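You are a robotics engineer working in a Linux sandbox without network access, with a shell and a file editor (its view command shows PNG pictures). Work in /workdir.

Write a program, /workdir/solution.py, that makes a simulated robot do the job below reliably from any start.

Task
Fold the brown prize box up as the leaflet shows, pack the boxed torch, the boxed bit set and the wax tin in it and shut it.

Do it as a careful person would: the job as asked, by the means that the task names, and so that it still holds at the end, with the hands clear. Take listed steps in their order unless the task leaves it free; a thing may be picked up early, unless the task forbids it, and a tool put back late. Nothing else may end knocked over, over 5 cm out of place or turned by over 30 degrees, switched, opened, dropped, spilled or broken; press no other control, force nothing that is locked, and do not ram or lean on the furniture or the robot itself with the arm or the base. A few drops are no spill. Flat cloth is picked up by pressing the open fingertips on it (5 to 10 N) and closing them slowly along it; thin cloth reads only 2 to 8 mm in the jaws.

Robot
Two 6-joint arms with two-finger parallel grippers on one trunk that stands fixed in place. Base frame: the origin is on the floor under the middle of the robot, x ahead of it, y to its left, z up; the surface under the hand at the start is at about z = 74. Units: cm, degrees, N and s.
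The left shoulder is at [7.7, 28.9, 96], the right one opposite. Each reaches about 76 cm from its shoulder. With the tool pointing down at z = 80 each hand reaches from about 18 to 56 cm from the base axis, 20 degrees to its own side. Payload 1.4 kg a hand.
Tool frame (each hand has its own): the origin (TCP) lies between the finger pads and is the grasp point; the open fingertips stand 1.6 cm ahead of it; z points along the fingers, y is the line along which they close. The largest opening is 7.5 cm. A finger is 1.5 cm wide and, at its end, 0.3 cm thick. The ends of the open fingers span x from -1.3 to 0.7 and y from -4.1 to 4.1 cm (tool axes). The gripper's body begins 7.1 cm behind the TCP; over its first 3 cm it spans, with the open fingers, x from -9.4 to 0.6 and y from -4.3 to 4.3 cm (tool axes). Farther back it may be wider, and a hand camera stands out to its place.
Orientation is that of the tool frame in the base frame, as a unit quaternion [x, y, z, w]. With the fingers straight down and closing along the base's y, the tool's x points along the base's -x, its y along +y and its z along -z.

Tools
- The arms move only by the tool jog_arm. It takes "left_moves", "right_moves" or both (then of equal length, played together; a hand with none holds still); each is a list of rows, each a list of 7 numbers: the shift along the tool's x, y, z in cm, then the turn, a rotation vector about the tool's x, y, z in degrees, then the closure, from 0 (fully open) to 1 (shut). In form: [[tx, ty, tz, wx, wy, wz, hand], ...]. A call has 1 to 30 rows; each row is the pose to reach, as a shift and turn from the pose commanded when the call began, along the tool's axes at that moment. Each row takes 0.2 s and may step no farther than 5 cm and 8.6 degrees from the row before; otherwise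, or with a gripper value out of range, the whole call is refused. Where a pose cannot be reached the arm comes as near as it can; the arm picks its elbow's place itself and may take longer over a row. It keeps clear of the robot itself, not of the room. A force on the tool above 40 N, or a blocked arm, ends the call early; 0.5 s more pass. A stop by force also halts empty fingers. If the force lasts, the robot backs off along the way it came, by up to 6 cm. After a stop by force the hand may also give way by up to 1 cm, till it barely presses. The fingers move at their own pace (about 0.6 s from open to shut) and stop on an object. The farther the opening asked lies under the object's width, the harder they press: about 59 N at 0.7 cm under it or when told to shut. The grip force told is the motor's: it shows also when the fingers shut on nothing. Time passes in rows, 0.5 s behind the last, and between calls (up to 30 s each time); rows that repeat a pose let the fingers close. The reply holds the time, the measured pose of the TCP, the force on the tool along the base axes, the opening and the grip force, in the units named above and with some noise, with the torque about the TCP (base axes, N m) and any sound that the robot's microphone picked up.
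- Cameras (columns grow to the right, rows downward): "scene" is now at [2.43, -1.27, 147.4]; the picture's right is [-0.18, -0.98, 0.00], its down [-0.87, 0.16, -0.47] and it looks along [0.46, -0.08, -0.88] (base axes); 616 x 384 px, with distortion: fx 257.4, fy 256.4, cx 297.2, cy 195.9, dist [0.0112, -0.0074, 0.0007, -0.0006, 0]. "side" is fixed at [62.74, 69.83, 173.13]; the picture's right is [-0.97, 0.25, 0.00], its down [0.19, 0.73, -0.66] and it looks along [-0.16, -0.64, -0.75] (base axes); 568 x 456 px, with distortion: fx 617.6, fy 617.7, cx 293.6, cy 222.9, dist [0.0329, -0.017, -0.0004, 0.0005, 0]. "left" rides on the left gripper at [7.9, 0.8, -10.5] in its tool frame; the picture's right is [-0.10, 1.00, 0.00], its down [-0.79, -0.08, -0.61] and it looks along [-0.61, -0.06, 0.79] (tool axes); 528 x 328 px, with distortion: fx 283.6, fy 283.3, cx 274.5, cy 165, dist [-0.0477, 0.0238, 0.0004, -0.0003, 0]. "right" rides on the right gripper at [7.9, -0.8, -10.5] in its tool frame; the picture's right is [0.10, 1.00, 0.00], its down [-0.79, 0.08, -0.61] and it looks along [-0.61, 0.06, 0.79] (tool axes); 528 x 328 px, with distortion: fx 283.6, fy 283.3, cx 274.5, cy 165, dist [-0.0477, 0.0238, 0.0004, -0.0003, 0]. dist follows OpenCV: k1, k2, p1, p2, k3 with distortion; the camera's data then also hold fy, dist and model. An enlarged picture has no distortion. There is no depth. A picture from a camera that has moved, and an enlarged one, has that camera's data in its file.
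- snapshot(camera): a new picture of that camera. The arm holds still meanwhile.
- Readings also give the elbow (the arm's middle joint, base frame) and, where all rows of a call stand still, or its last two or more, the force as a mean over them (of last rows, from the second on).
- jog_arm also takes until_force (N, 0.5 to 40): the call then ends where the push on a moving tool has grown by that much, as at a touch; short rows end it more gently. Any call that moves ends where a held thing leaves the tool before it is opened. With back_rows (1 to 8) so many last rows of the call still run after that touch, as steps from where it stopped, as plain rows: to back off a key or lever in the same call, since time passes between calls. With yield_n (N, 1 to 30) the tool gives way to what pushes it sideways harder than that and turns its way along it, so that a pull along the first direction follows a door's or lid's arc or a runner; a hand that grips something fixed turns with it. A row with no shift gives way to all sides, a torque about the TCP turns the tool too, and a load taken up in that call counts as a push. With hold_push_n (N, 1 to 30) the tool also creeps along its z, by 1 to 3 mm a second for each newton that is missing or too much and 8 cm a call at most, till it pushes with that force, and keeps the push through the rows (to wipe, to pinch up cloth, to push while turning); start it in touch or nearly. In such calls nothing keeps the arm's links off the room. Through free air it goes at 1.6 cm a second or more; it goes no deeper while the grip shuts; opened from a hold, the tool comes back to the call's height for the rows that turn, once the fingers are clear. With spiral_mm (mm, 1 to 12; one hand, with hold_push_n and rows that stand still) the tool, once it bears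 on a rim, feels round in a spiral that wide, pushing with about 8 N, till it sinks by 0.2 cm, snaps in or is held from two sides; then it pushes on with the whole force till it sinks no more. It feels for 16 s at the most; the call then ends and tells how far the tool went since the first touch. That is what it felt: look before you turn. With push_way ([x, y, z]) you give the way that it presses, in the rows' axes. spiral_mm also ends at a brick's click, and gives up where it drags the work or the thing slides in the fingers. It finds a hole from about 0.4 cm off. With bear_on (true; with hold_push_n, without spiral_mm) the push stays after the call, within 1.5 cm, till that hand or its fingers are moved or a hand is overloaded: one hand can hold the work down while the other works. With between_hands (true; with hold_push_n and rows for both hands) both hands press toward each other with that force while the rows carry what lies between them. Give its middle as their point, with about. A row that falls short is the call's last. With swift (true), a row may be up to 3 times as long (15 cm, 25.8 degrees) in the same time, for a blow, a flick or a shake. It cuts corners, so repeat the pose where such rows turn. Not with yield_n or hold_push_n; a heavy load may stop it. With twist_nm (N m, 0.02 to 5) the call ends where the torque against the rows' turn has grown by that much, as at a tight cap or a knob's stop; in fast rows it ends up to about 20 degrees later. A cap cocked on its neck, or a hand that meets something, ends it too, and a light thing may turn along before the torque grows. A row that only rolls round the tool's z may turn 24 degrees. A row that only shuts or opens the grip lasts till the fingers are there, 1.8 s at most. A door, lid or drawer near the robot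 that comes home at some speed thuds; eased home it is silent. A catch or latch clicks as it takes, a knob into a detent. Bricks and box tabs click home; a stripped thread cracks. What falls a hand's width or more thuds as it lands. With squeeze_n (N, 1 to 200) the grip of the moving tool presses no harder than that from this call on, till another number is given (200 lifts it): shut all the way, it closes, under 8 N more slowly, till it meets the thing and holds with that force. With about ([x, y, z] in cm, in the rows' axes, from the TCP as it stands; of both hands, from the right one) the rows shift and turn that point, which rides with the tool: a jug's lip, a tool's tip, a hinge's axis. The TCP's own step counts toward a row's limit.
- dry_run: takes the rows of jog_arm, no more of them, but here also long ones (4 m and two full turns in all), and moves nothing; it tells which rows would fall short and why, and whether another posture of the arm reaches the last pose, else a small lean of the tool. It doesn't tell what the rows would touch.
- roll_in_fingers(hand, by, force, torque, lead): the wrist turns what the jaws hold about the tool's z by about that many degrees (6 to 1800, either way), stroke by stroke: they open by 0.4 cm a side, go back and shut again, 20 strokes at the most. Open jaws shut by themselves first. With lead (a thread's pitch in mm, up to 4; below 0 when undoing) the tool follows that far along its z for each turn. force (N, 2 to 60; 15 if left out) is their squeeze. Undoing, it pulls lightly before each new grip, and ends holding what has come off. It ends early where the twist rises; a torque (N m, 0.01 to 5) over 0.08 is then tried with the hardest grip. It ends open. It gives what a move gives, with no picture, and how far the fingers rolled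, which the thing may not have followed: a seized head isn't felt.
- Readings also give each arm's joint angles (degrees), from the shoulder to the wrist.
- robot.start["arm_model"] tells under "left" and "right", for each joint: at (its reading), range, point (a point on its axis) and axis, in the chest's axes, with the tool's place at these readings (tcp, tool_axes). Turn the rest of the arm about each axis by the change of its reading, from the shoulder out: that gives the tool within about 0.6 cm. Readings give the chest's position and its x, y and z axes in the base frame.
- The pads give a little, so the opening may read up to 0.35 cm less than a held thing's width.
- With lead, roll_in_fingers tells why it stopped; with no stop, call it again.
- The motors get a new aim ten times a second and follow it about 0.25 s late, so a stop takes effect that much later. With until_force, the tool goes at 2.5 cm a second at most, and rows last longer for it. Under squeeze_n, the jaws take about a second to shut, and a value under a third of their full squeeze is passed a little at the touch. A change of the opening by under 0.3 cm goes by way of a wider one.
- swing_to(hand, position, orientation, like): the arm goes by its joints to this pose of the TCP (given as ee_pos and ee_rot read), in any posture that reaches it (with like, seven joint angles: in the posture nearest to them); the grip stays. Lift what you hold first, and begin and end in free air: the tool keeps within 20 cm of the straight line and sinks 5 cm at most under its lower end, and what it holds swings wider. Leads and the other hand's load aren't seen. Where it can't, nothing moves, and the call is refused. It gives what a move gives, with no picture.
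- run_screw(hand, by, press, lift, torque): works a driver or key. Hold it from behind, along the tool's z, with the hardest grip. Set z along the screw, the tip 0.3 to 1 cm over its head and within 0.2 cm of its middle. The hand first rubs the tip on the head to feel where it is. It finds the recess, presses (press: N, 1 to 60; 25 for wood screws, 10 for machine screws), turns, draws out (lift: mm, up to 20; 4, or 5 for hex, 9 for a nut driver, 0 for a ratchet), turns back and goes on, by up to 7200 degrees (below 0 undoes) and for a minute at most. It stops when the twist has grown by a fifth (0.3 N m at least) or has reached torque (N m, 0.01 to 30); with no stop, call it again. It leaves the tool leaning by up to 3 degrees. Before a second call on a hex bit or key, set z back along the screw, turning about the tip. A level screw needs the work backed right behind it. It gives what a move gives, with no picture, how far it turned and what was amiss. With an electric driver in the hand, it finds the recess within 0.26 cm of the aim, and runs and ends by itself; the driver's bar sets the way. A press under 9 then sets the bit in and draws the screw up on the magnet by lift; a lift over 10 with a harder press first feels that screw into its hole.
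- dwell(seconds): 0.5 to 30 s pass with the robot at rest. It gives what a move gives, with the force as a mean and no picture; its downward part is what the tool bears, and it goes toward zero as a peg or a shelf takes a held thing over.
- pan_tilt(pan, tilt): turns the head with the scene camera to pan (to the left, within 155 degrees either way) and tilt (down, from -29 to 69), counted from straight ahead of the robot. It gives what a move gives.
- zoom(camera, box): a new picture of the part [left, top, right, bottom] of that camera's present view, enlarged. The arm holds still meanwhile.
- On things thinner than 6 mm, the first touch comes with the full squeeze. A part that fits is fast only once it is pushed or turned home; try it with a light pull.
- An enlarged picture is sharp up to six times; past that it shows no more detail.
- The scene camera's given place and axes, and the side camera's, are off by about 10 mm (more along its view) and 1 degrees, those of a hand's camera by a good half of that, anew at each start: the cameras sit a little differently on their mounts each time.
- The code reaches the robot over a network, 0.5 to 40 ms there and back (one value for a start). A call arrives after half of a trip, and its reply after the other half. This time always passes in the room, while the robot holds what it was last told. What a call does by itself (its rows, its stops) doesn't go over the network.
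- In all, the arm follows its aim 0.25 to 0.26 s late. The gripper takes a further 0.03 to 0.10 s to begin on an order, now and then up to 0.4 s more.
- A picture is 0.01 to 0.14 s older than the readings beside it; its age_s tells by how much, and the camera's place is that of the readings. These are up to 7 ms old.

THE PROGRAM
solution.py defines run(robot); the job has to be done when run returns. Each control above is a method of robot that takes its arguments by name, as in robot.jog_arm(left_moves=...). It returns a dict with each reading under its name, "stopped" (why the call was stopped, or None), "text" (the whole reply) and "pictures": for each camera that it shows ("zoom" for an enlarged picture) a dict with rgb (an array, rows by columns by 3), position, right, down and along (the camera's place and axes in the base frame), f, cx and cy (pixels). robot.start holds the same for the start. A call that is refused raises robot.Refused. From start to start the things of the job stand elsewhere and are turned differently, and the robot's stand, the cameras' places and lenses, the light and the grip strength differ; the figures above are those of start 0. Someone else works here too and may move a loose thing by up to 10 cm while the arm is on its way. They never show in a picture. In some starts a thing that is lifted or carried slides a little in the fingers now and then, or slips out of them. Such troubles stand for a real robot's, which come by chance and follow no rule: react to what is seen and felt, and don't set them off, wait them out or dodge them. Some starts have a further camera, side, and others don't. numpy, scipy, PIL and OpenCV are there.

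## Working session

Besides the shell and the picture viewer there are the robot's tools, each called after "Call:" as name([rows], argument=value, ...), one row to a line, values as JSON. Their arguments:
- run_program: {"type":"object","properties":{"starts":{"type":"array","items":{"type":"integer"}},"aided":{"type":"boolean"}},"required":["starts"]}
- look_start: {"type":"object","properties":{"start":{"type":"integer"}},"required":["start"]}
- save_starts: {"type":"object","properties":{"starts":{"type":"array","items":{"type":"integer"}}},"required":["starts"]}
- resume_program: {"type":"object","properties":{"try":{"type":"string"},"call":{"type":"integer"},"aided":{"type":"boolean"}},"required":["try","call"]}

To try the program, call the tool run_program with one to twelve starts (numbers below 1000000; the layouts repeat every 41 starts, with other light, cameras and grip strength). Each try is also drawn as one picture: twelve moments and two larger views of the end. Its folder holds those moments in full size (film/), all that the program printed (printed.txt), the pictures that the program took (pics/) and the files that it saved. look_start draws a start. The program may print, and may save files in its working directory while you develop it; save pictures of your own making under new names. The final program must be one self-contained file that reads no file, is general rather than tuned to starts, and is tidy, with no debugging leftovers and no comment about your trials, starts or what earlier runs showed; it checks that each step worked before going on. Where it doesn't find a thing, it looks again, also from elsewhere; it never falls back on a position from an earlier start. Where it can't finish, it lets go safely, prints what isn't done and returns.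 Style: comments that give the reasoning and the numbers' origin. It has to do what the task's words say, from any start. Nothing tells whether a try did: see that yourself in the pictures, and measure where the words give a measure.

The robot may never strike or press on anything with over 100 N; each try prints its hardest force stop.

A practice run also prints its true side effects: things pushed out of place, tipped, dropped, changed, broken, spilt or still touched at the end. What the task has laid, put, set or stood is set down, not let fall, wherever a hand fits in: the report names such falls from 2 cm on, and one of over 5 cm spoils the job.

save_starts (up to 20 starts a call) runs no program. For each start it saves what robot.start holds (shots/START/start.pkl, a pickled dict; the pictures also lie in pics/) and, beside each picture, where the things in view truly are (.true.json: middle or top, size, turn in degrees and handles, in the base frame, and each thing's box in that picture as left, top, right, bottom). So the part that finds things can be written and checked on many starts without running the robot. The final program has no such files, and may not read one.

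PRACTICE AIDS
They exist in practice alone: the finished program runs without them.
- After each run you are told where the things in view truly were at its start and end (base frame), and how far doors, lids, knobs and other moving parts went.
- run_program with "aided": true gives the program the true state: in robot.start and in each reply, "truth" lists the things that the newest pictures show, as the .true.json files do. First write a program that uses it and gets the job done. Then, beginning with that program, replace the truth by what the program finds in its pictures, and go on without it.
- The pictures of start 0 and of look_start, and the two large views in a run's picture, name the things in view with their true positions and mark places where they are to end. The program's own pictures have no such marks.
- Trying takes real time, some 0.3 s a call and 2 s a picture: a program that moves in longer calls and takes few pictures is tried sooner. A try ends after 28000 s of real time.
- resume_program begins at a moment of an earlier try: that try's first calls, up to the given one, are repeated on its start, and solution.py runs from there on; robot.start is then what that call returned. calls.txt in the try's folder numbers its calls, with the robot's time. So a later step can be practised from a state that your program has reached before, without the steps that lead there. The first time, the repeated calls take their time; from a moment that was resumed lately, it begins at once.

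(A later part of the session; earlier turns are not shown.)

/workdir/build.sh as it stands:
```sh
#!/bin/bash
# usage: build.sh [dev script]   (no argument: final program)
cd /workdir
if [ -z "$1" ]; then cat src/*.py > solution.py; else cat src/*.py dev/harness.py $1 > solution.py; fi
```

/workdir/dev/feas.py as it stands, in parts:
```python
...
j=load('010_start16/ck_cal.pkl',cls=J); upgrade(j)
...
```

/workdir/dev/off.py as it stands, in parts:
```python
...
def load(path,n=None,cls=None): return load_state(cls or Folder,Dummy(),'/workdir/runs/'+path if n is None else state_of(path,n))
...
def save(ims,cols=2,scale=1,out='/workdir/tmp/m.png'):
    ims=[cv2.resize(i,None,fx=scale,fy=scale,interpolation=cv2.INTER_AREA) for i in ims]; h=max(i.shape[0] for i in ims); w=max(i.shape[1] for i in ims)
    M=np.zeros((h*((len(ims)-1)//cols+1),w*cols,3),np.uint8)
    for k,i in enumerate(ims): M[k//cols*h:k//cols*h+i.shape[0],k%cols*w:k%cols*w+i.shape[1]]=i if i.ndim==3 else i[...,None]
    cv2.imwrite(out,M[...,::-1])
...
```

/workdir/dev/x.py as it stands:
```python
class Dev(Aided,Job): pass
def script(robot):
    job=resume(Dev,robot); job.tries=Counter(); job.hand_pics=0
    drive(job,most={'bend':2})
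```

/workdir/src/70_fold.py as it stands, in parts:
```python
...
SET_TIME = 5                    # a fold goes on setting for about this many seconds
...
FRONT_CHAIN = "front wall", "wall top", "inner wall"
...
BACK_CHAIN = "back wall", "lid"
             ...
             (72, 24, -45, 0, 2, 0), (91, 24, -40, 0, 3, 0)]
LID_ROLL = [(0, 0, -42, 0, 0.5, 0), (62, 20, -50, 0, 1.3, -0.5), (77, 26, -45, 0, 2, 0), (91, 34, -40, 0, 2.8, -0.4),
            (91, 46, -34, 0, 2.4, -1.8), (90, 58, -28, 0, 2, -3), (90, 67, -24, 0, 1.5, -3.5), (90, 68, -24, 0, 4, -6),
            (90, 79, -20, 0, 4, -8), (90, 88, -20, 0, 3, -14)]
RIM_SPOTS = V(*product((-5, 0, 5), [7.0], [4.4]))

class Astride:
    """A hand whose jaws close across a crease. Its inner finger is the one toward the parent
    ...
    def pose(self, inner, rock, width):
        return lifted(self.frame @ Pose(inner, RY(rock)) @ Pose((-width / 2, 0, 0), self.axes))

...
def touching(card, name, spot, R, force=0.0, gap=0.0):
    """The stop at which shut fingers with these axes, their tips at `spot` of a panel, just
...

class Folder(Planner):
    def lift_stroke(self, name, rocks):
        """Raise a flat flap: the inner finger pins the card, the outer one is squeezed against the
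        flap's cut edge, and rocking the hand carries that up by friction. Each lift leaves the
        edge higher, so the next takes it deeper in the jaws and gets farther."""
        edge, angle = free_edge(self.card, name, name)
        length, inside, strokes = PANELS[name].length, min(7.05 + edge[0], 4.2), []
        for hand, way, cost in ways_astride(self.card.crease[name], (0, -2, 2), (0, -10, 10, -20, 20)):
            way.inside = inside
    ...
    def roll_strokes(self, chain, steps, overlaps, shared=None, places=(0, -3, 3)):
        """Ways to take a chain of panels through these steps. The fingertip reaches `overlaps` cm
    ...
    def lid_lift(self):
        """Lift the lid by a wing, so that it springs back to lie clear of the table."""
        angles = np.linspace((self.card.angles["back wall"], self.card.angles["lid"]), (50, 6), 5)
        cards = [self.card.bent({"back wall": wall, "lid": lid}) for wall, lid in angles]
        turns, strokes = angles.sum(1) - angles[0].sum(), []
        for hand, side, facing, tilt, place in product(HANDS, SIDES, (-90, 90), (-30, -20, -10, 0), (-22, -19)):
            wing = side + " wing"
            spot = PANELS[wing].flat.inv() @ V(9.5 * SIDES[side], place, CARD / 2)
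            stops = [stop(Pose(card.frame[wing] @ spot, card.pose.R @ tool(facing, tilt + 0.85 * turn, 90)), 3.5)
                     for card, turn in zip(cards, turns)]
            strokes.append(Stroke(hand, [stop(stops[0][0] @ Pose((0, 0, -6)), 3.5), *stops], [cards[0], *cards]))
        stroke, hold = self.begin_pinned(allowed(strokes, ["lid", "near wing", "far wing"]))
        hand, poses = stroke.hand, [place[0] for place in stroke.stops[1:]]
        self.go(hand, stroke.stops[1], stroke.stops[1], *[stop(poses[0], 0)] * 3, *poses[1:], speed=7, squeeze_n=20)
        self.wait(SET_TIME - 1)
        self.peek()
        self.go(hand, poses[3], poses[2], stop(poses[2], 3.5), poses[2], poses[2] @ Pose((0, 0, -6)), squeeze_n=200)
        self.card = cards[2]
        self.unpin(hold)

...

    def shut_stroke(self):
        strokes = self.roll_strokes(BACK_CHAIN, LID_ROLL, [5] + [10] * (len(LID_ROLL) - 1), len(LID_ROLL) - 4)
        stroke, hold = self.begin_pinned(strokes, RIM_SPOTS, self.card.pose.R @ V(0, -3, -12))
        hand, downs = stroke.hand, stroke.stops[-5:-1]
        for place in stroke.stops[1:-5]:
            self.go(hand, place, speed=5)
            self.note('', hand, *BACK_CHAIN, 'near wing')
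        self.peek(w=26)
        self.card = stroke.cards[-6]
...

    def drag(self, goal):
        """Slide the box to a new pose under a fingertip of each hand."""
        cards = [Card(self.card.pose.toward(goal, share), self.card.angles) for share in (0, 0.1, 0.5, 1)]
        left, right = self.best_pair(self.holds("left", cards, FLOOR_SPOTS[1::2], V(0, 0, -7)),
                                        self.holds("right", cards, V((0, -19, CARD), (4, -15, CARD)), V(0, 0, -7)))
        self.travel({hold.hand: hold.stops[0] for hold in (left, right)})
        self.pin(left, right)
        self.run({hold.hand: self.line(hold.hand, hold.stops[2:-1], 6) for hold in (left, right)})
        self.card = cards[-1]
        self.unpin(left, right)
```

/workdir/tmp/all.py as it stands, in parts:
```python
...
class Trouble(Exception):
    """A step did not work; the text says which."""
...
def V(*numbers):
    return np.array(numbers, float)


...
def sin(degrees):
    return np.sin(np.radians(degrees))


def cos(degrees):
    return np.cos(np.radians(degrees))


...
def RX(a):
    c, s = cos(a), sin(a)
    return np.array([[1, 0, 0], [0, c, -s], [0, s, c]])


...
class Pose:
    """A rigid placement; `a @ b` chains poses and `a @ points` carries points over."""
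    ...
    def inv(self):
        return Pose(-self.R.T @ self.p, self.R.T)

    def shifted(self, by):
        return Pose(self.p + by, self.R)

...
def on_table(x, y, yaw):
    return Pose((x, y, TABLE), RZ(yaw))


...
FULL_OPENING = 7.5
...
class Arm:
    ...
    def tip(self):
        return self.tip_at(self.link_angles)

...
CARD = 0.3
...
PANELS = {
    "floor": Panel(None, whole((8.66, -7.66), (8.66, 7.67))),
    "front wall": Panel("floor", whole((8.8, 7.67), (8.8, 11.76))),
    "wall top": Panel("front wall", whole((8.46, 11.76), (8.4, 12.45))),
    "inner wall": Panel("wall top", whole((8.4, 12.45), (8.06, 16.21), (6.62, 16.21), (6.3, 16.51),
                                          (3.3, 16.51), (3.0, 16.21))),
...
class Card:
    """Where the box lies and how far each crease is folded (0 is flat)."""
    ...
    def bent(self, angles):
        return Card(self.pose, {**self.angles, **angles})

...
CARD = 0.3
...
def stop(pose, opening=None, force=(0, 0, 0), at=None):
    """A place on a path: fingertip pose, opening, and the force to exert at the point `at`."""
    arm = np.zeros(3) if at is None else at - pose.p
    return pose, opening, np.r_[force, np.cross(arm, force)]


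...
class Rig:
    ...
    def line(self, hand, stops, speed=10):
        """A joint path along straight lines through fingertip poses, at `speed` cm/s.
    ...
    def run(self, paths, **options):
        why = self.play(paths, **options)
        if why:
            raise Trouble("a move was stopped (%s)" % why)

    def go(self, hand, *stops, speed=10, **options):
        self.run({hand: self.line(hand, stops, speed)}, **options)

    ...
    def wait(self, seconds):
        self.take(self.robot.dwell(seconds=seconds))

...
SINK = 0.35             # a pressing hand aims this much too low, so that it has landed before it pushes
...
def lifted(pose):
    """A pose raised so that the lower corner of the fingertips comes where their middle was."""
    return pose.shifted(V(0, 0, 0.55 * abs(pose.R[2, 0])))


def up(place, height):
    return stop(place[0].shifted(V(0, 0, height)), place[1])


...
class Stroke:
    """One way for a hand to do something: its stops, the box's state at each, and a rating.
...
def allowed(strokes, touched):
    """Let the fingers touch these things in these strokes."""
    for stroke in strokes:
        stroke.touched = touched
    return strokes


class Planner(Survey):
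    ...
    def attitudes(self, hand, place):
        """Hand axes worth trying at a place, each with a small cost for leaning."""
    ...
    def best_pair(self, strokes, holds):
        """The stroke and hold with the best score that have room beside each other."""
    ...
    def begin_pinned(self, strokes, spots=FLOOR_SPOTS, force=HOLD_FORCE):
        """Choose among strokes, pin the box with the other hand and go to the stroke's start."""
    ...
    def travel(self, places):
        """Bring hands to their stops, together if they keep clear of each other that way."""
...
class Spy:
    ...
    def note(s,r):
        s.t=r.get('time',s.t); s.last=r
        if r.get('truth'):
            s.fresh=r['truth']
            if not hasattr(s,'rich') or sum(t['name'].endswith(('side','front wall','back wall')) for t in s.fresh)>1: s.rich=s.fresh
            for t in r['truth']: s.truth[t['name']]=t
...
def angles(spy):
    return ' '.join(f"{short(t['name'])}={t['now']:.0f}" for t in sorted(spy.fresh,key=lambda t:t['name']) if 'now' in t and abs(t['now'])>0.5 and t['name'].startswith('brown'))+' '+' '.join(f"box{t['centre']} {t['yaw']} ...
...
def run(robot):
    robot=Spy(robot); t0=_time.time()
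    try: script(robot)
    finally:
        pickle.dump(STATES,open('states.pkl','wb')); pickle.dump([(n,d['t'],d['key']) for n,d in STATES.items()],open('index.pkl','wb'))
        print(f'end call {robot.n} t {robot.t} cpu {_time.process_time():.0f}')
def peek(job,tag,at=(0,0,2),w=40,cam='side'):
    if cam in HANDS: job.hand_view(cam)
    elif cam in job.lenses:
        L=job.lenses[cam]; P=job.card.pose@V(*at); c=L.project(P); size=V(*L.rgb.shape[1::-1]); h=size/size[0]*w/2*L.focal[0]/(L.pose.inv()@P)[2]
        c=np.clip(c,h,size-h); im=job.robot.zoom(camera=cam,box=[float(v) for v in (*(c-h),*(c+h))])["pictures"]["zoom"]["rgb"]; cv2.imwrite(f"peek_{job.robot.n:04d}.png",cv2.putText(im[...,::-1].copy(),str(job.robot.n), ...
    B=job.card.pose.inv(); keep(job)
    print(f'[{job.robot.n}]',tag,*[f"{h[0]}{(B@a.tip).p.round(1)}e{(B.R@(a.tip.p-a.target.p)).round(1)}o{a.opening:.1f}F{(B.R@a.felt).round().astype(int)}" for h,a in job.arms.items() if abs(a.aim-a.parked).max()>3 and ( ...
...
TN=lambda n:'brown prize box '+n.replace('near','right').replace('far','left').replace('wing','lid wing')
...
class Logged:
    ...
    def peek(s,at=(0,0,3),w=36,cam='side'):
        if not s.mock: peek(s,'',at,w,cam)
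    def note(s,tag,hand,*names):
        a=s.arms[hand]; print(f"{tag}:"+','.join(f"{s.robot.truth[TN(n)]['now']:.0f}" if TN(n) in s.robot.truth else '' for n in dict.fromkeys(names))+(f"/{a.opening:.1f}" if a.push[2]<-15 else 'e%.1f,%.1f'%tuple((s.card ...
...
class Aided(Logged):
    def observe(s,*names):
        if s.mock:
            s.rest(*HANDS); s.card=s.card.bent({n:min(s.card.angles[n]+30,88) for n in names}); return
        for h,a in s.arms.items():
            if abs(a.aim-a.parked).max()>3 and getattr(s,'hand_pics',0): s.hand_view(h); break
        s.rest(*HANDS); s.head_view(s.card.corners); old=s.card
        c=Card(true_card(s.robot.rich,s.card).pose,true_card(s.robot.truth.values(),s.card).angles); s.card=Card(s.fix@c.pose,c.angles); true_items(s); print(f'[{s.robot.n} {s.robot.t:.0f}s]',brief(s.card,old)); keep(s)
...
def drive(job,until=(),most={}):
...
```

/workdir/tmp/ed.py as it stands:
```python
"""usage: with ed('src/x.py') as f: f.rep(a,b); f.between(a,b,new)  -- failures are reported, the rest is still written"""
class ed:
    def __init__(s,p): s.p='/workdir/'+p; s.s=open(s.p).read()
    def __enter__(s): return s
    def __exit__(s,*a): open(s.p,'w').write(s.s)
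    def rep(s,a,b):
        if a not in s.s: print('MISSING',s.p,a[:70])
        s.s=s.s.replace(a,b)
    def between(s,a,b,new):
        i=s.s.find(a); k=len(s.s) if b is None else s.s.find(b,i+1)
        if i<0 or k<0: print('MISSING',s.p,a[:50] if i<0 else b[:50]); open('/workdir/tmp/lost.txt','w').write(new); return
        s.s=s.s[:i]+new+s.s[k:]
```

View /workdir/tmp/m.png

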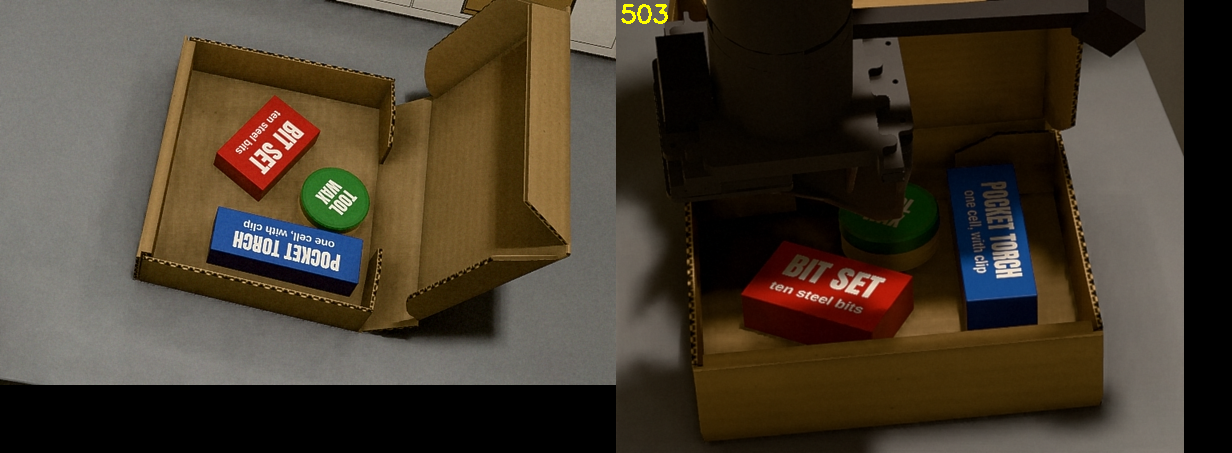

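```bash
cd /workdir; PYTHONPATH=tmp python - <<'E'
from ed import ed
with ed('src/70_fold.py') as f:
  f.between('    def shut_stroke(self','    def drag(self, goal):','''    def begin_tuck(self, name, cards, force, downs):
        """Choose how the left hand pushes a flap of the lid through these states while the right
        one bears on the lid at the stops `downs`, and go to its start."""
        strokes = []
        for along in (0, -3, 3):
            spot = V(-2.0, along, 0)
            for R, cost in self.attitudes("left", cards[0].frame[name] @ spot):
                beside = touching(cards[0], name, spot, R, gap=1.5)
                pushes = [touching(card, name, spot, R, force * (k > 0)) for k, card in enumerate(cards)]
                standoff = np.linalg.norm(pushes[1][0].p - cards[1].frame[name] @ spot)
                strokes.append(Stroke("left", [beside, *pushes], cards[:1] + cards, cost + standoff / 3))
        stroke, _ = self.best_pair(allowed(strokes, ["lid", name, *FRONT_CHAIN]),
                                   allowed([Stroke("right", downs, cards)], BACK_CHAIN))
        self.travel({"left": stroke.stops[0]})
        return stroke.stops

    def shut_stroke(self):
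        strokes = self.roll_strokes(BACK_CHAIN, LID_ROLL, [5] + [10] * (len(LID_ROLL) - 1), len(LID_ROLL) - 5)
        stroke, hold = self.begin_pinned([stroke for stroke in strokes if stroke.hand == "right"], RIM_SPOTS,
                                         self.card.pose.R @ V(0, -3, -12))
        *raising, landed, sunk = stroke.stops[1:-5]
        for place in [*raising, landed]:
            self.go("right", place, speed=5)
            self.note('', "right", *BACK_CHAIN, 'near wing')
        self.card = stroke.cards[-7]
        self.go("left", up(hold.stops[-2], 0), hold.stops[-2][0] @ Pose((0, 0, -3)))
        for count, wing in enumerate(["far wing", "near wing"] * 2):
            beside, touch, pushed = self.begin_tuck(wing, [self.card, self.card.bent({wing: 90})], 5 + 2 * bool(count), [landed] * 2)
            self.go("left", touch, pushed, pushed, speed=3)
            self.peek(w=26)
            self.note('in', "right", 'lid', 'near wing', 'far wing')
            if count:
                self.go("right", sunk, speed=3)
                self.note('sunk', "right", 'lid', 'near wing', 'far wing')
                if (self.arms["right"].tip.p - sunk[0].p) @ self.card.frame["lid"].R[:, 2] > -0.3:
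                    break
                self.go("right", landed)
            self.go("left", touch, beside, speed=1)
            self.note('off', "right", 'lid', 'near wing', 'far wing')
        else:
            raise Trouble("the wings did not go in")
        self.go("left", beside)
        downs = stroke.stops[-5:-1]
        self.go("right", downs[0], speed=3)
        self.card = stroke.cards[-5]
        cards = [card.bent({"lid flap": flap}) for card, flap in zip(stroke.cards[-5:], (self.card.angles["lid flap"], 108, 102))]
        hand, mate = "right", "left"
        for down, push in zip(downs, self.begin_tuck("lid flap", cards, 4, downs[:3])[1:]):
            self.run({hand: self.line(hand, [down], 3), mate: self.line(mate, [push], 3)})
            self.peek(w=26)
        self.go(hand, downs[-1], speed=2)
        self.peek(w=26)
        self.go(mate, push[0].shifted(self.card.pose.R @ V(0, 3, 1.5)), speed=4)
        self.peek(w=26)
        top = stop(lifted(Pose(self.card.pose @ V(0, 5.3, 4.4 - SINK), push[0].R)), 0, V(0, 0, -15))
        self.go(mate, up(push, 5)[0].shifted(self.card.pose.R @ V(0, 3, 0)), up(top, 5), up(top, 0), top, speed=6)
        self.go(hand, stroke.stops[-1])
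        self.wait(SET_TIME)
        self.peek(w=26)
        self.go(mate, up(top, 0), up(top, 4), speed=2)
        self.peek(w=26)
        self.card = stroke.cards[-1]

''')
  f.between('LID_ROLL = ','RIM_SPOTS','''LID_ROLL = [(0, 0, -42, 0, 0.5, 0), (62, 12, -50, 0, 1.3, -0.5), (77, 16, -45, 0, 2, 0), (90, 30, -40, 0, 2.8, -0.4),
            (91, 45, -34, 0, 3, -11), (91, 58, -28, 0, 2, -8), (90, 67, -24, 0, 1.5, -5), (90, 68, -24, 0, 4, -6),
            (90, 79, -20, 0, 4, -8), (90, 88, -20, 0, 3, -14)]
''')
with ed('dev/x.py') as f: f.rep("drive(job,most={'bend':2})","drive(job,most={'bend':2}); job.wait(20); job.observe()")
E
./build.sh dev/x.py; python dev/mock0.py 16 64 472 2>&1 | tail -12 | grep -v "^$" | sed 's/ [a-z]*:[-0-9,]*e[-0-9.,]*//g' | cut -c1-420
```

```text
shut lid <0.19 r[  0 -21]z[ 2 -7] l[-5  7]z[0 3]> <0.53 l[10  1]z[-1  6] r[ 0 -5]z[ 2 -6]> <0.78 l[-9  1]z[-6  2] r[ 0 -5]z[ 2 -6]> <0.84 l[-3  7]z[2 2] r[ 0 -4]z[ 2 -4]> 
DONE
end call 505 t 55.9 cpu 3
mock ok 55.9 33
```

Call:
resume_program(try="runs/064_start16", call=472, aided=true)

```text
start 16: the program ran to its end; ended at 1009 s after 44 calls; force stops 0; side effects: none; picture: runs/065_start16/film.png
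truly, at the start (base frame, cm): brown prize box middle [40.1, -11.9, 74.1], turned -177.0 degrees; boxed torch middle [54.6, 19.0, 75.3], turned -179.0 degrees; brown prize box inside top [40.1, -12.1, 74.3], turned -177.0 degrees; boxed bit set middle [30.2, 15.0, 75.0], turned -155.0 degrees; wax tin middle [40.4, 21.6, 75.0], turned 174.0 degrees; brown prize box right side middle [29.4, -12.4, 74.1], turned to 0.0 degrees (shut 90.0, open 0.0); brown prize box right front ear middle [29.0, -2.5, 74.1], turned to -0.0 degrees (shut 90.0, open 0.0); brown prize box right back ear middle [29.8, -22.0, 74.1], turned to 0.0 degrees (shut 90.0, open 0.0); brown prize box front wall middle [39.7, -2.2, 74.1], turned to -0.0 degrees (shut 90.0, open 0.0); steel ball middle [37.3, 32.0, 75.9], turned -90.0 degrees; brown prize box wall top middle [39.5, 0.2, 74.1], turned to 0.0 degrees (shut 90.0, open 0.0); brown prize box inner wall middle [39.4, 2.5, 74.1], turned to 0.0 degrees (shut 90.0, open 0.0); steel ball middle [37.3, 36.0, 75.9], turned -90.0 degrees; brown prize box back wall middle [40.5, -21.6, 74.1], turned to -0.0 degrees (shut 90.0, open 0.0); teal cell middle [41.5, 33.8, 75.7], turned -90.0 degrees; thumb nut middle [30.2, 39.5, 74.6], turned -90.0 degrees
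truly, at the end (base frame, cm): brown prize box middle [45.5, -4.3, 74.1], turned 167.0 degrees; boxed torch middle [40.3, -5.0, 75.6], turned 77.0 degrees; brown prize box inside top [45.5, -4.5, 74.3], turned 167.0 degrees; boxed bit set middle [48.3, -4.3, 75.3], turned 139.0 degrees; wax tin middle [44.1, -8.6, 75.3], turned 138.0 degrees; thumb nut middle [30.2, 39.5, 74.6], turned -90.0 degrees; thumb nut middle [30.2, 45.5, 74.6], turned -90.0 degrees; steel ball middle [37.3, 36.0, 75.9], turned -90.0 degrees; steel ball middle [37.3, 40.0, 75.9], turned -90.0 degrees; steel ball middle [37.3, 32.0, 75.9], turned -90.0 degrees; steel ball middle [37.3, 44.0, 75.9], turned -90.0 degrees; brown prize box lid flap middle [42.5, -17.8, 91.6], turned to 73.8 degrees (shut 90.0, open 0.0); teal cell middle [41.5, 33.8, 75.7], turned -90.0 degrees; teal cell middle [41.5, 42.2, 75.7], turned -90.0 degrees; brown prize box right lid wing middle [34.6, -13.6, 84.7], turned to 76.7 degrees (shut 90.0, open 0.0); control board middle [46.4, 38.0, 76.8], turned -90.0 degrees
truly, parts that move: brown prize box right side turns from 90 (shut) to 0 (open) degrees: 0 at the start, 0 to 88.8 on the way, 88.7 at the end; brown prize box right front ear turns from 90 (shut) to 0 (open) degrees: -0 at the start, -0 to 91 on the way, 89.5 at the end; brown prize box right back ear turns from 90 (shut) to 0 (open) degrees: 0 at the start, 0 to 90.1 on the way, 87.3 at the end; brown prize box front wall turns from 90 (shut) to 0 (open) degrees: -0 at the start, -0 to 90.7 on the way, 89.3 at the end; brown prize box wall top turns from 90 (shut) to 0 (open) degrees: 0 at the start, 0 to 85.7 on the way, 85.3 at the end; brown prize box inner wall turns from 90 (shut) to 0 (open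) degrees: 0 at the start, 0 to 93.6 on the way, 93.6 at the end; brown prize box back wall turns from 90 (shut) to 0 (open) degrees: -0 at the start, -0 to 90.7 on the way, 66.7 at the end; brown prize box right lid wing turns from 90 (shut) to 0 (open) degrees: 76.4 at the start, 76.1 to 83.1 on the way, 76.7 at the end
resumed 064_start16 472
shut lid <0.19 r[  0 -21]z[ 2 -7] l[-5  7]z[0 3]> :44,5,76e-0.1,-0.1 :47,5,76e-0.0,0.0 :66,8,76e0.2,-0.0 :83,8,76e0.3,-0.0 :91,25,76e-0.2,-0.0 :91,45,76e-0.4,-0.5 <0.53 l[10  1]z[-1  6] r[ 0 -5]z[ 2 -6]> [486]  l[8.2 1.4 9.3]e[-1.1  0.3 -0.5]o0.0F[-3 -2 -1] r[ 0.1 -5.2  6.6]e[ 0.1 -0.5 -0.9]o0.0F[ 1  3 -7] (38.6,-11.1,-3.3) nbe=90 fbe=90 fW=95
in:45,76,95e0.9,-0.5 off:44,76,77e1.0,-0.5 <0.78 l[-9  1]z[-6  2] r[ 0 -5]z[ 2 -6]> [491]  l[-6.3  1.1 10.9]e[2.3 0.  1. ]o0.0F[2 0 0] r[ 1.3 -5.2  6. ]e[ 1.3 -0.5 -1.4]o0.0F[-1  2 -4] (40.6,-9.3,-5.5) bw=78 l=31 nbe=88 nW=83 fbe=88
in:31,83,77e1.4,-0.5 sunk:30,77,77e1.5,-0.6 <0.84 l[-3  7]z[2 2] r[ 0 -4]z[ 2 -4]> [498]  l[-3.   7.1  8.4]e[ 0.   0.1 -0. ]o0.0F[ 0 -1  0] r[ 0.3 -3.9  5. ]e[ 0.3 -0.2 -1.2]o0.0F[-1  0 -1] (43.6,-6.6,-8.5) bw=71 l=29 nbe=88 fbe=88
[500]  l[-2.6  4.2  8.2]e[ 0.4 -1.9  0.6]o0.0F[ 0 -2 -1] r[ 0.4 -3.5  5. ]e[ 0.4  0.3 -1.1]o0.0F[ 0  2 -2] (43.6,-6.3,-6.0) bw=68 l=29 lf=74 nbe=88 fbe=88
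[502]  l[-2.8  4.4  5.8]e[ 0.2 -2.3  0.9]o0.0F[1 0 1] r[ 0.3 -2.7  3.9]e[ 0.3  0.7 -1.4]o0.0F[ 0  0 -2] (43.6,-6.3,-5.9) bw=73 l=31 lf=73 nbe=88 fbe=88
[504]  l[-2.8  4.4  5.8]e[ 0.2 -2.3  0.8]o0.0F[1 0 1] r[ 0.7 -3.8  1.7]e[ 0.7 -0.5 -2.9]o0.0F[-1  1 -3] (43.6,-6.3,-5.9) bw=73 l=31 lf=73 nbe=88 fbe=88
[506]  l[-3.3  9.7  6.2]e[-0.3 -0.  -0.3]o0.0F[0 1 1] r[ 0.7 -3.8  1.7]e[ 0.7 -0.5 -2.9]o0.0F[-1  1 -4] (43.6,-6.3,-5.9) bw=73 l=31 lf=73 nbe=88 fbe=88
[510]  r[-0.3 -3.5  9.4]e[-0.3 -0.2 -0.3]o0.0F[ 1 -1  4] (43.8,-5.7,-2.2) bw=67 l=28 lf=74 nbe=87 fbe=87
[512]  l[-0.2  5.5  7.7]e[-0.2  0.2 -0.5]o0.0F[0 0 3] r[-0.2 -3.5  9.4]e[-0.2 -0.2 -0.2]o0.0F[ 1 -1  4] (43.8,-5.7,-2.2) bw=67 l=28 lf=74 nbe=87 fbe=87
[514 988s] (44.3,-4.4,-11.3) bw=67 l=28 lf=74 nbe=87 fbe=87
HALT shut the lid
[516 1008s] (44.3,-4.4,-11.3) 
end call 516 t 1008.5 cpu 4
```

```bash
cd /workdir; PYTHONPATH=tmp python - <<'E'
from ed import ed
with ed('src/70_fold.py') as f:
  f.rep('class Folder(Planner):','''def cornering(card, name, way, force=0.0, slack=0.0, press=2.0, rock=None, width=None):
    """The stop with one fingertip on the shut side of the lid and the other on one of its flaps,
    2 cm from the crease. Less `rock` than the way's own lifts that other finger off."""
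    *place, full_rock = way
    inside = 2.2 * cos(full_rock) / sin(-full_rock)
    if width is None:
        width = min((inside + CARD / 2 + 2 * cos(card.angles[name]) + slack) / cos(full_rock), FULL_OPENING)
    pose = Astride(card.crease[name] @ Pose(R=RX(180)), *place).pose((inside, 0, CARD / 2), rock or full_rock, width)
    return stop(pose, width, force * card.frame[name].R[:, 2] + press * card.frame["lid"].R[:, 2])


class Folder(Planner):''')
  f.between('    def begin_tuck(self','    def drag(self, goal):','''    def pushes(self, hand, name, spot, cards, forces):
        """Ways to bring shut fingers up to a panel's outer face and push on it through these states."""
        strokes = []
        for R, cost in self.attitudes(hand, cards[0].frame[name] @ spot):
            beside = touching(cards[0], name, spot, R, gap=1.2)
            stops = [touching(card, name, spot, R, force) for card, force in zip(cards, forces)]
            standoff = np.linalg.norm(stops[1][0].p - cards[1].frame[name] @ spot)
            strokes.append(Stroke(hand, [stop(beside[0] @ Pose((0, 0, -2)), 0), beside, *stops], cards[:1] * 2 + cards,
                                  cost + standoff / 3))
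        return allowed(strokes, [name, "lid"])

    def together(self, right, left, speed=3):
        self.run({"right": self.line("right", [right], speed), "left": self.line("left", [left], speed)})

    def shut_stroke(self):
        self.tuck_wings()
        self.tuck_flap()

    def tuck_wings(self):
        """The wings spring out too far to pass the sides. So the right hand brings the lid over,
        reaches round its edge with one finger, and the two hands squeeze both wings in at once."""
        cards = [self.card.bent({"back wall": 89, "lid": lid, **dict.fromkeys(WINGS if wings else (), wings)})
                 for lid, wings in ((39, 0), (39, 93), (62, 93))]
        forces, grips = (0, 3.5, 3.5), []
        for way in product([0], (-90, 90), range(-30, 31, 10), (-24, -30)):
            turning = [cornering(cards[0], "near wing", way, slack=1.1, rock=rock, width=width)
                       for rock, width in ((5, 0), (5, None), (None, None))]
            stops = [cornering(card, "near wing", way, force) for card, force in zip(cards, forces)]
            grips.append(Stroke("right", turning + stops, cards[:1] * 3 + cards, abs(way[2]) / 100, way))
        grip, push = self.best_pair(allowed(grips, ["lid", "near wing", "near side"]),
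                                    self.pushes("left", "far wing", V(-2, 0, 0), cards, forces))
        along = (self.card.crease["lid"].inv() @ grip.stops[0][0].p)[1]
        strokes = self.roll_strokes(BACK_CHAIN, LID_ROLL, [3] + [7.3] * (len(LID_ROLL) - 1), places=[along])
        for stroke in strokes:
            stroke.stops[-1] = grip.stops[0]
        stroke, hold = self.begin_pinned([stroke for stroke in strokes if stroke.hand == "right"], RIM_SPOTS,
                                         self.card.pose.R @ V(0, -3, -12))
        for place in stroke.stops[1:] + grip.stops[1:3]:
            self.go("right", place, speed=5)
            self.note('', "right", *BACK_CHAIN, *WINGS)
        self.card = cards[0]
        self.go("left", up(hold.stops[-2], 0), hold.stops[-2][0] @ Pose((0, 0, -3)))
        self.travel({"left": push.stops[0]})
        for pair in zip(grip.stops[2:], push.stops[1:]):
            self.together(*pair)
            self.peek(w=26)
        self.card = cards[-1].bent(dict.fromkeys(WINGS, 87))
        self.holding = cornering(self.card, "near wing", grip.detail, slack=1.5)
        self.together(self.holding, push.stops[0])

    def tuck_flap(self):
        """The left hand takes the lid over and bends its flap in, while the right one backs the box."""
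        cards = [self.card, *[self.card.bent({"lid": lid, "lid flap": flap}) for lid, flap in ((66, 104), (81, 102))]]
        shut, forces, grips = cards[-1].bent({"lid": 92, "lid flap": 90}), (0, 6, 6), []
        for way in product((0, -3, 3), (-90, 90), range(-30, 31, 15), (-25, -35, -45)):
            over = cornering(self.card, "lid flap", way, slack=1.5, press=0)
            stops = [cornering(card, "lid flap", way, force) for card, force in zip(cards, forces)]
            pressing = [cornering(card, "lid flap", way, slack=1, rock=rock, press=press)
                        for card, rock, press in ((cards[-1], None, 3), (cards[-1], 5, 3), (shut, 5, 16))]
            grips.append(Stroke("left", [up(over, 4), over, *stops, *pressing, up(pressing[-1], 5)],
                                cards[:1] * 2 + cards + cards[-1:] * 2 + [shut] * 2,
                                abs(way[0]) / 30 + abs(way[2]) / 100 - (way[3] + 25) / 100, way, shared=3))
        touched = ["lid", "lid flap", *FRONT_CHAIN]
        still = Stroke("right", [self.holding] * 2, [self.card] * 2)
        grip, _ = self.best_pair(allowed(grips, touched), allowed([still], PANELS))
        along = (self.card.frame["back wall"].inv() @ grip.stops[1][0].p)[1]
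        fence, _ = self.best_pair(self.pushes("right", "back wall", V(-3, along, 0), cards, forces),
                                  allowed([Stroke("left", grip.stops, grip.cards)], touched))
        self.travel({"left": grip.stops[0]})
        self.go("left", grip.stops[1], speed=5)
        self.go("right", stop(self.holding[0] @ Pose((0, 0, -4))))
        self.travel({"right": fence.stops[0]})
        for pair in zip(fence.stops[1:] + [fence.stops[2]], grip.stops[1:]):
            self.together(*pair)
            self.peek(w=26)
        self.go("left", *grip.stops[-3:-1], speed=3)
        self.go("right", fence.stops[1], fence.stops[0])
        self.wait(SET_TIME)
        self.peek(w=26)
        self.go("left", up(grip.stops[-2], 0), grip.stops[-1], speed=3)
        self.card = shut

''')
  f.between('LID_ROLL = ','RIM_SPOTS','''LID_ROLL = [(0, 0, -32, 0, 0.5, 0), (62, 10, -42, 0, 1, -0.3), (76, 16, -42, 0, 1.5, 0), (86, 27, -40, 0, 1.8, -0.4),
            (89, 39, -36, 0, 1.6, -1.3)]
WINGS = "near wing", "far wing"
''')
with ed('dev/x.py') as f: f.rep("job.wait(20); job.observe()","job.wait(20); job.peek(w=26)")
E
./build.sh dev/x.py; python dev/mock0.py 16 64 472 2>&1 | tail -12 | grep -v "^$" | sed 's/ [a-z]*:[-0-9,]*e[-0-9.,]*//g' | cut -c1-420
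```

```text
shut lid <-0.19 r[-7 -4]z[ 1 -8] l[12 -2]z[-1  8]> <0.87 r[ -3 -22]z[ 0 -5] l[-5  7]z[2 2]> TROUBLE the hands have no room to work together
DONE
end call 498 t 43.900000000000006 cpu 2
mock ok 43.900000000000006 26
```

```bash
cd /workdir; python dev/why.py "j.top=4; put(38,-12,-3,back_wall=44,lid=5); print(score(j.tuck_wings))
j.card=j.card.bent({'back wall':89,'lid':62,'near wing':87,'far wing':87})
for t in (0,10,-10):
  for fa in (90,-90):
    j.holding=cornering(j.card,'near wing',(0,fa,t,-24),slack=1.5); q=j.arms['right'].joints_for(j.holding[0]); print(t,fa,q.round(),(j.card.pose.R.T@j.holding[0].R[:,0]).round(1))
j.holding=cornering(j.card,'near wing',(0,90,10,-24),slack=1.5)
print(score(j.tuck_flap))" | cut -c1-170 | grep -v " 0 ok 0"
```

```text
strokes right 28 ok 9
   [-7. -4. 10.] [ 0.1 -0.5  0.8] [ 0.  -0.8 -0.5] 0.20 []
   [-8. -4. 10.] [ 0.1 -0.5  0.8] [ 0.  -0.8 -0.5] 0.20 []
   [-7. -4. 10.] [ 0.1 -0.7  0.7] [ 0.  -0.7 -0.7] 0.10 []
   [-8. -4. 10.] [ 0.1 -0.4  0.9] [ 0.  -0.9 -0.4] 0.30 []
holds left 52 ok 4
   [11. -2.  9.] [-0.1  0.8  0.6] [-1.  -0.1 -0. ] 0.52 [('body', (0.4, 3, 7)), ('fing', (0.6, 3, 'lid flap'))]
r -2
0 90 [ 19.   5. 166. -25.  15. 123.] [0.  0.9 0.5]
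0 -90 [ 38.  -1. 155. -10.   4. -42.] [-0.  -0.9 -0.5]
10 90 [ 26.  -1. 161. -10.   3. 128.] [0.1 0.9 0.3]
10 -90 [ 43.   3. 146.   1.  -5. -38.] [-0.1 -0.9 -0.3]
-10 90 [ 12.  15. 169. -41.  28. 119.] [-0.1  0.8  0.6]
-10 -90 [ 32.  -2. 162. -23.  15. -45.] [ 0.1 -0.8 -0.6]
strokes left 90 ok 14
   [ 0.  4. 10.] [-0.5 -0.1  0.9] [-0.9  0.  -0.5] 0.30 []
   [ 0.  6. 10.] [-0.5  0.2  0.8] [-0.9 -0.1 -0.5] 0.50 []
   [ 0.  5. 10.] [-0.5  0.1  0.9] [-0.9 -0.1 -0.5] 0.40 []
   [ 0.  6. 10.] [-0.3  0.3  0.9] [-1.  -0.1 -0.2] 0.35 []Traceback (most recent call last):
  File "/workdir/dev/why.py", line 30, in <module>
    if __name__=='__main__': exec(sys.argv[1])
                             ~~~~^^^^^^^^^^^^^
  File "<string>", line 7, in <module>
  File "/workdir/dev/feas.py", line 11, in score
    try: f()
         ~^^
  File "/workdir/tmp/all.py", line 1543, in tuck_flap
    grip, _ = self.best_pair(allowed(grips, touched), allowed([still], PANELS))
              ~~~~~~~~~~~~~~^^^^^^^^^^^^^^^^^^^^^^^^^^^^^^^^^^^^^^^^^^^^^^^^^^^
  File "/workdir/dev/why.py", line 20, in best_pair
    R=sorted(((why(s,k),k) for k in ws if k.hand==h),key=lambda r:-r[0][0][1][0]+r[1].cost)
  File "/workdir/dev/why.py", line 20, in <genexpr>
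    R=sorted(((why(s,k),k) for k in ws if k.hand==h),key=lambda r:-r[0][0][1][0]+r[1].cost)
               ~~~^^^^^
  File "/workdir/dev/why.py", line 12, in why
    put('fing',g.min()/0.6,k,min((n for n in PANELS if n not in stroke.touched),key=lambda n:card.distance(b[None,:3],[n])[0])); g=self.gaps(body,card); put('body',g.min()/1.2,k,int(g.argmin()))
                             ~~~^^^^^^^^^^^^^^^^^^^^^^^^^^^^^^^^^^^^^^^^^^^^^^^^^^^^^^^^^^^^^^^^^^^^^^^^^^^^^^^^^^^^^^^^^^^^^^
ValueError: min() iterable argument is empty
```

```bash
cd /workdir; PYTHONPATH=tmp python - <<'E'
from ed import ed
with ed('src/70_fold.py') as f:
  a=f.s.index('    def tuck_wings'); b=f.s.index('    def tuck_flap')
  f.s=f.s[:a]+f.s[a:b].replace('"near ','"XX ').replace('"far ','"near ').replace('"XX ','"far ')+f.s[b:]
  f.rep("allowed([still], PANELS)",'allowed([still], ["lid", "far wing", "far side"])')
E
python dev/why.py "j.top=3; put(38,-12,-3,back_wall=44,lid=5); print(score(j.tuck_wings))" | cut -c1-170 | grep -v " 0 ok 0"; ./build.sh dev/x.py; python dev/mock0.py 16 64 472 2>&1 | tail -12 | grep -v "^$" | sed 's/ [a-z]*:[-0-9,]*e[-0-9.,]*//g' | cut -c1-420
```

```text
strokes right 28 ok 0
   [ 7. -4. 10.] [-0.1 -0.7  0.7] [-0.  -0.7 -0.7] 0.10 [('joint', (-0.2, 4, 3)), ('room', (0.6, 2, ''))]
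   [ 7. -4. 10.] [-0.1 -0.4  0.9] [0.  0.9 0.4] 0.30 [('joint', (-0.4, 5, 3)), ('room', (-0.0, 2, ''))]
   [ 7. -4. 10.] [-0.1 -0.5  0.8] [-0.  -0.8 -0.5] 0.20 [('joint', (-0.6, 5, 3))]
holds left 119 ok 53
   [-10.  -2.   9.] [-0.3  0.1  1. ] [ 0.3  0.9 -0. ] 0.21 []
  xx
shut lid <-0.02 r[ 7 -4]z[-1 -5] l[-10  -2]z[-3 -1]> <0.91 r[  3 -22]z[ 0 -5] l[-5  7]z[2 2]> <-0.10 l[0 5]z[-5  1] r[ 7 -1]z[ 4 -1]> <0.79 r[ 0 -9]z[ 1 -6] l[0 5]z[-5  1]> TROUBLE there is no free way for the left hand
DONE
end call 501 t 52.20000000000002 cpu 6
mock ok 52.20000000000002 29
```

```bash
cd /workdir; PYTHONPATH=tmp python - <<'E'
from ed import ed
with ed('src/70_fold.py') as f:
  a=f.s.index('    def tuck_wings'); b=f.s.index('    def tuck_flap')
  f.s=f.s[:a]+f.s[a:b].replace('"near ','"XX ').replace('"far ','"near ').replace('"XX ','"far ')+f.s[b:]
  f.between('        self.holding = cornering(','    def tuck_flap','''        freed = [cornering(self.card, "near wing", grip.detail, slack=1.5, rock=rock, width=width)
                 for rock, width in ((None, None), (5, None), (5, 0))]
        self.together(freed[0], push.stops[0])
        self.holding = touching(self.card, "lid", V(-7.1, along, 0), stroke.stops[-3][0].R, 2)
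        self.go("right", *freed[1:], self.holding, speed=5)

''')
  f.rep('["lid", "far wing", "far side"])\n        along = (self.card.frame','["lid"])\n        along = (self.card.frame')
  f.rep('allowed([still], ["lid", "far wing", "far side"])','allowed([still], ["lid"])')
E
cat > dev/feas2.py <<'E'
import sys;sys.path.insert(0,'/workdir/dev')
from feas import *
class Q(J):
    def noted(s,b): s.log.append('%3d'%round(b[0]*10))
    def play(s,paths,**k):
        for h,p in paths.items(): a=s.arms[h]; a.aim=a.q=p[-1][0]; a.asked_opening=a.opening=p[-1][1]; a.push=p[-1][2]
    def wait(s,*a,**k): pass
    peek=note=settle=wait
j.__class__=Q
for a in sys.argv[1:]:
    x,y,yaw=map(float,a.split(',')); j.log=[]
    for arm in j.arms.values(): arm.aim=arm.q=arm.parked
    j.card=Card(on_table(x,y,yaw),{**{n:90 if 'front' in n or 'side' in n or n in FRONT_CHAIN else 77 for n in PANELS if n!='floor'},'back wall':44,'lid':5})
    j.backdrop=j.card.pose@Pose((16.7,0,0))
    for it in j.items: it.pose=j.card.pose@Pose((0,0,1.3))
    try: j.shut_stroke()
    except Trouble as e: j.log.append(str(e))
    print(a,*j.log)
E
python dev/feas2.py 38,-11.5,-2.6 38,-5,0 34,-5,0 42,-5,0 38,-7,-12 38,-7,12 38,0,0 34,-8,10
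```

```text
MISSING /workdir/src/70_fold.py ["lid", "far wing", "far side"])
        along = (self.card.frame
38,-11.5,-2.6  -2   9   6   8
38,-5,0   0   9   6   8
34,-5,0   1   9   8   8
42,-5,0  -5   9   6   8
38,-7,-12  -9   9   7   8
38,-7,12   5   9   6   8
38,0,0   1   9   8   8
34,-8,10   5   9   7   6
```

```bash
cd /workdir; ./build.sh dev/x.py; python dev/mock0.py 16 64 472 2>&1 | tail -1
```

```text
mock ok 62.59999999999999 38
```

Call:
resume_program(try="runs/064_start16", call=472, aided=true)

```text
start 16: the program ran to its end; ended at 1018 s after 53 calls; force stops 0; side effects: none; picture: runs/066_start16/film.png
truly, at the start (base frame, cm): brown prize box middle [40.1, -11.9, 74.1], turned -177.0 degrees; boxed torch middle [54.6, 19.0, 75.3], turned -179.0 degrees; brown prize box inside top [40.1, -12.1, 74.3], turned -177.0 degrees; boxed bit set middle [30.2, 15.0, 75.0], turned -155.0 degrees; wax tin middle [40.4, 21.6, 75.0], turned 174.0 degrees; brown prize box right side middle [29.4, -12.4, 74.1], turned to 0.0 degrees (shut 90.0, open 0.0); brown prize box right front ear middle [29.0, -2.5, 74.1], turned to -0.0 degrees (shut 90.0, open 0.0); brown prize box right back ear middle [29.8, -22.0, 74.1], turned to 0.0 degrees (shut 90.0, open 0.0); brown prize box front wall middle [39.7, -2.2, 74.1], turned to -0.0 degrees (shut 90.0, open 0.0); steel ball middle [37.3, 32.0, 75.9], turned -90.0 degrees; brown prize box wall top middle [39.5, 0.2, 74.1], turned to 0.0 degrees (shut 90.0, open 0.0); brown prize box inner wall middle [39.4, 2.5, 74.1], turned to 0.0 degrees (shut 90.0, open 0.0); steel ball middle [37.3, 36.0, 75.9], turned -90.0 degrees; brown prize box back wall middle [40.5, -21.6, 74.1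], turned to -0.0 degrees (shut 90.0, open 0.0); teal cell middle [41.5, 33.8, 75.7], turned -90.0 degrees; thumb nut middle [30.2, 39.5, 74.6], turned -90.0 degrees
truly, at the end (base frame, cm): brown prize box middle [38.3, -9.6, 74.1], turned 177.0 degrees; boxed torch middle [33.3, -11.2, 75.6], turned 87.0 degrees; brown prize box inside top [38.3, -9.8, 74.3], turned 177.0 degrees; boxed bit set middle [41.2, -9.1, 75.3], turned 147.0 degrees; wax tin middle [37.8, -14.3, 75.3], turned 147.0 degrees; thumb nut middle [30.2, 39.5, 74.6], turned -90.0 degrees; thumb nut middle [30.2, 45.5, 74.6], turned -90.0 degrees; steel ball middle [37.3, 36.0, 75.9], turned -90.0 degrees; steel ball middle [37.3, 40.0, 75.9], turned -90.0 degrees; steel ball middle [37.3, 32.0, 75.9], turned -90.0 degrees; steel ball middle [37.3, 44.0, 75.9], turned -90.0 degrees; teal cell middle [41.5, 33.8, 75.7], turned -90.0 degrees; teal cell middle [41.5, 42.2, 75.7], turned -90.0 degrees; control board middle [46.4, 38.0, 76.8], turned -90.0 degrees; parts rest middle [45.5, 38.0, 74.8], turned -90.0 degrees; brown prize box right back ear middle [31.6, -16.6, 76.2], turned to 90.1 degrees (shut 90.0, open 0.0)
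truly, parts that move: brown prize box right side turns from 90 (shut) to 0 (open) degrees: 0 at the start, 0 to 89.4 on the way, 89.4 at the end; brown prize box right front ear turns from 90 (shut) to 0 (open) degrees: -0 at the start, -0 to 90.9 on the way, 89.5 at the end; brown prize box right back ear turns from 90 (shut) to 0 (open) degrees: 0 at the start, 0 to 90.2 on the way, 90.1 at the end; brown prize box front wall turns from 90 (shut) to 0 (open) degrees: -0 at the start, -0 to 90.6 on the way, 89.3 at the end; brown prize box wall top turns from 90 (shut) to 0 (open) degrees: 0 at the start, 0 to 85.6 on the way, 85.3 at the end; brown prize box inner wall turns from 90 (shut) to 0 (open) degrees: 0 at the start, 0 to 93.6 on the way, 93.6 at the end; brown prize box back wall turns from 90 (shut) to 0 (open) degrees: -0 at the start, -0 to 90.6 on the way, 89.6 at the end; brown prize box lid flap turns from 90 (shut) to 0 (open) degrees: 76.3 at the start, 74.8 to 137.5 on the way, 87.1 at the end
resumed 064_start16 472
shut lid <-0.19 r[-7 -4]z[ 1 -8] l[12 -2]z[-1  8]> <0.87 r[ -3 -22]z[ 0 -5] l[-5  7]z[2 2]> :44,5,76,77e0.0,-0.1 :44,5,76,77e-0.0,0.1 :64,7,76,77e0.1,-0.1 :82,8,76,77e0.3,0.0 :91,19,76,77e0.0,0.0 :91,36,76,77e0.0,-0.1 :91,34,76,77e-0.3,-0.3 :91,34,76,77e-0.1,0.0 :91,33,76,77e-0.1,0.2 [489]  l[11.7 -2.2  9.2]e[0.1 0.1 0.1]o0.0F[ 0 -1 -1] r[-6.5 -2.4  9.6]e[ 0.2 -0.1  0.2]o7.3F[ 4  6 -7] (38.9,-11.3,-4.3) bw=91 l=33 nbe=90 fbe=90
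[491]  l[10.5 -1.8  8.5]e[ 0.1  0.3 -0.4]o0.0F[ 0 -1 -1] r[-6.4 -2.3  9.5]e[-0.3  0.2 -0.1]o6.1F[-1  0  0] (38.8,-11.2,-5.2) bw=91 l=36 nbe=90 fbe=90 fW=79
[493]  l[ 9.1 -1.8  8.4]e[-0.9 -0.1 -0.2]o0.0F[-2  0  0] r[-5.8 -2.5  9.8]e[0.  0.1 0.1]o5.5F[ 1 -2  2] (38.9,-11.1,-4.3) bw=91 l=35 nbe=90 nW=90 fbe=90 fW=101
[495]  l[9.1 0.2 5.1]e[-0.7  0.8 -0.8]o0.0F[-2 -2 -1] r[-5.  -0.9  7.7]e[0.8 0.1 0.6]o5.5F[ 2  0 -1] (39.1,-11.1,-4.0) bw=91 l=53 nbe=90 nW=100 fbe=90 fW=112
<0.65 l[0 6]z[-3  3] r[-3 -2]z[ 0 -6]> <0.79 r[ 0 -9]z[ 1 -6] l[0 6]z[-3  3]> [505]  l[0.1 5.7 9.8]e[ 0.1 -0.1  0.2]o6.2F[ 1 -1 -4] r[-0.1 -9.3  3. ]e[-0.1 -0.1 -0.1]o0.0F[ 0  2 -2] (38.5,-10.7,-5.4) bw=91 l=57 nbe=90 fbe=90
[507]  l[-0.   5.6  9.4]e[-0.   0.9 -0.5]o4.0F[-1  0 -2] r[-0.3 -8.1  3. ]e[-0.3 -0.1 -0.1]o0.0F[ 0  1 -1] (38.5,-10.6,-5.3) bw=91 nbe=90 fbe=90
[509]  l[-0.1  4.1  9. ]e[-0.1 -0.4 -0.3]o2.6F[ 0 -4  0] r[-0.4 -7.4  3.4]e[-0.4  0.6  0.2]o0.0F[0 6 0] (38.5,-10.8,-5.6) l=67 lf=122 nbe=90 fbe=90
[511]  l[-0.1  3.9  6.8]e[-0.1 -1.4  1. ]o2.7F[ 0 -2 -1] r[-0.4 -7.2  3.5]e[-0.4  0.7  0.3]o0.0F[ 0  5 -1] (38.5,-10.8,-5.4) bw=91 l=72 lf=137 nbe=90 fbe=90
[513]  l[-0.2  5.4  5.7]e[-0.2 -0.6  0.3]o4.2F[ 1  1 -4] r[-0.3 -7.7  3.2]e[-0.3  0.3  0.1]o0.0F[0 0 0] (38.5,-10.2,-4.5) bw=91 l=75 lf=115 nbe=90 fbe=90
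  >>[514] stopped in row 3 (left hand): the held thing left the tool; the commanded pose is now the measured one
[518]  l[-0.6  6.8  3.8]e[-0.6 -0.  -0.7]o4.7F[  0   0 -12] r[  0.2 -10.3   4.7]e[-0.   0.  -0.1]o0.0F[ 0 -2  2] (38.5,-10.1,-4.1) l=93 lf=87 nbe=90 fbe=90
[523 997s] (37.2,-9.9,-2.0) lf=87 nbe=90 fbe=90
DONE
[525]  (38.5,-10.0,-4.6) 
end call 525 t 1017.8 cpu 2
```

```bash
cd /workdir; cat > tmp/a.py <<'E'
import sys;sys.path.insert(0,'/workdir/dev')
from off import *
S=pickle.load(open('runs/066_start16/states.pkl','rb'))
for n,d in S.items():
    T=d['truth']
    if n>513: print(n,d['t'],[T[TN(k)]['now'] for k in('back wall','lid','lid flap','near wing','far wing')])
v=pickle.load(open('runs/066_start16/view_0523.pkl','rb'))
save([v['rgb']]+[cv2.imread(f'runs/066_start16/peek_0{n}.png')[...,::-1] for n in(525,511,513)],2,0.8)
E
python tmp/a.py
```

```text
514 977.4 [88.4, 82.7, 99.2, 86.8, 86.8]
515 981.6 [89.7, 93.0, 87.2, 87.3, 87.3]
516 982.7 [89.7, 93.0, 87.2, 87.3, 87.3]
517 988.3 [89.7, 93.0, 87.2, 87.3, 87.3]
518 988.3 [89.7, 93.0, 87.2, 87.3, 87.3]
519 991.6 [89.6, 93.0, 87.1, 87.3, 87.3]
520 995.8 [89.6, 93.0, 87.1, 87.3, 87.3]
521 996.5 [89.6, 93.0, 87.1, 87.3, 87.3]
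522 997.3 [89.6, 93.0, 87.1, 87.3, 87.3]
523 997.3 [89.6, 93.0, 87.1, 87.3, 87.3]
524 1017.8 [89.6, 93.0, 87.1, 87.3, 87.3]
525 1017.8 [89.6, 93.0, 87.1, 87.3, 87.3]
```

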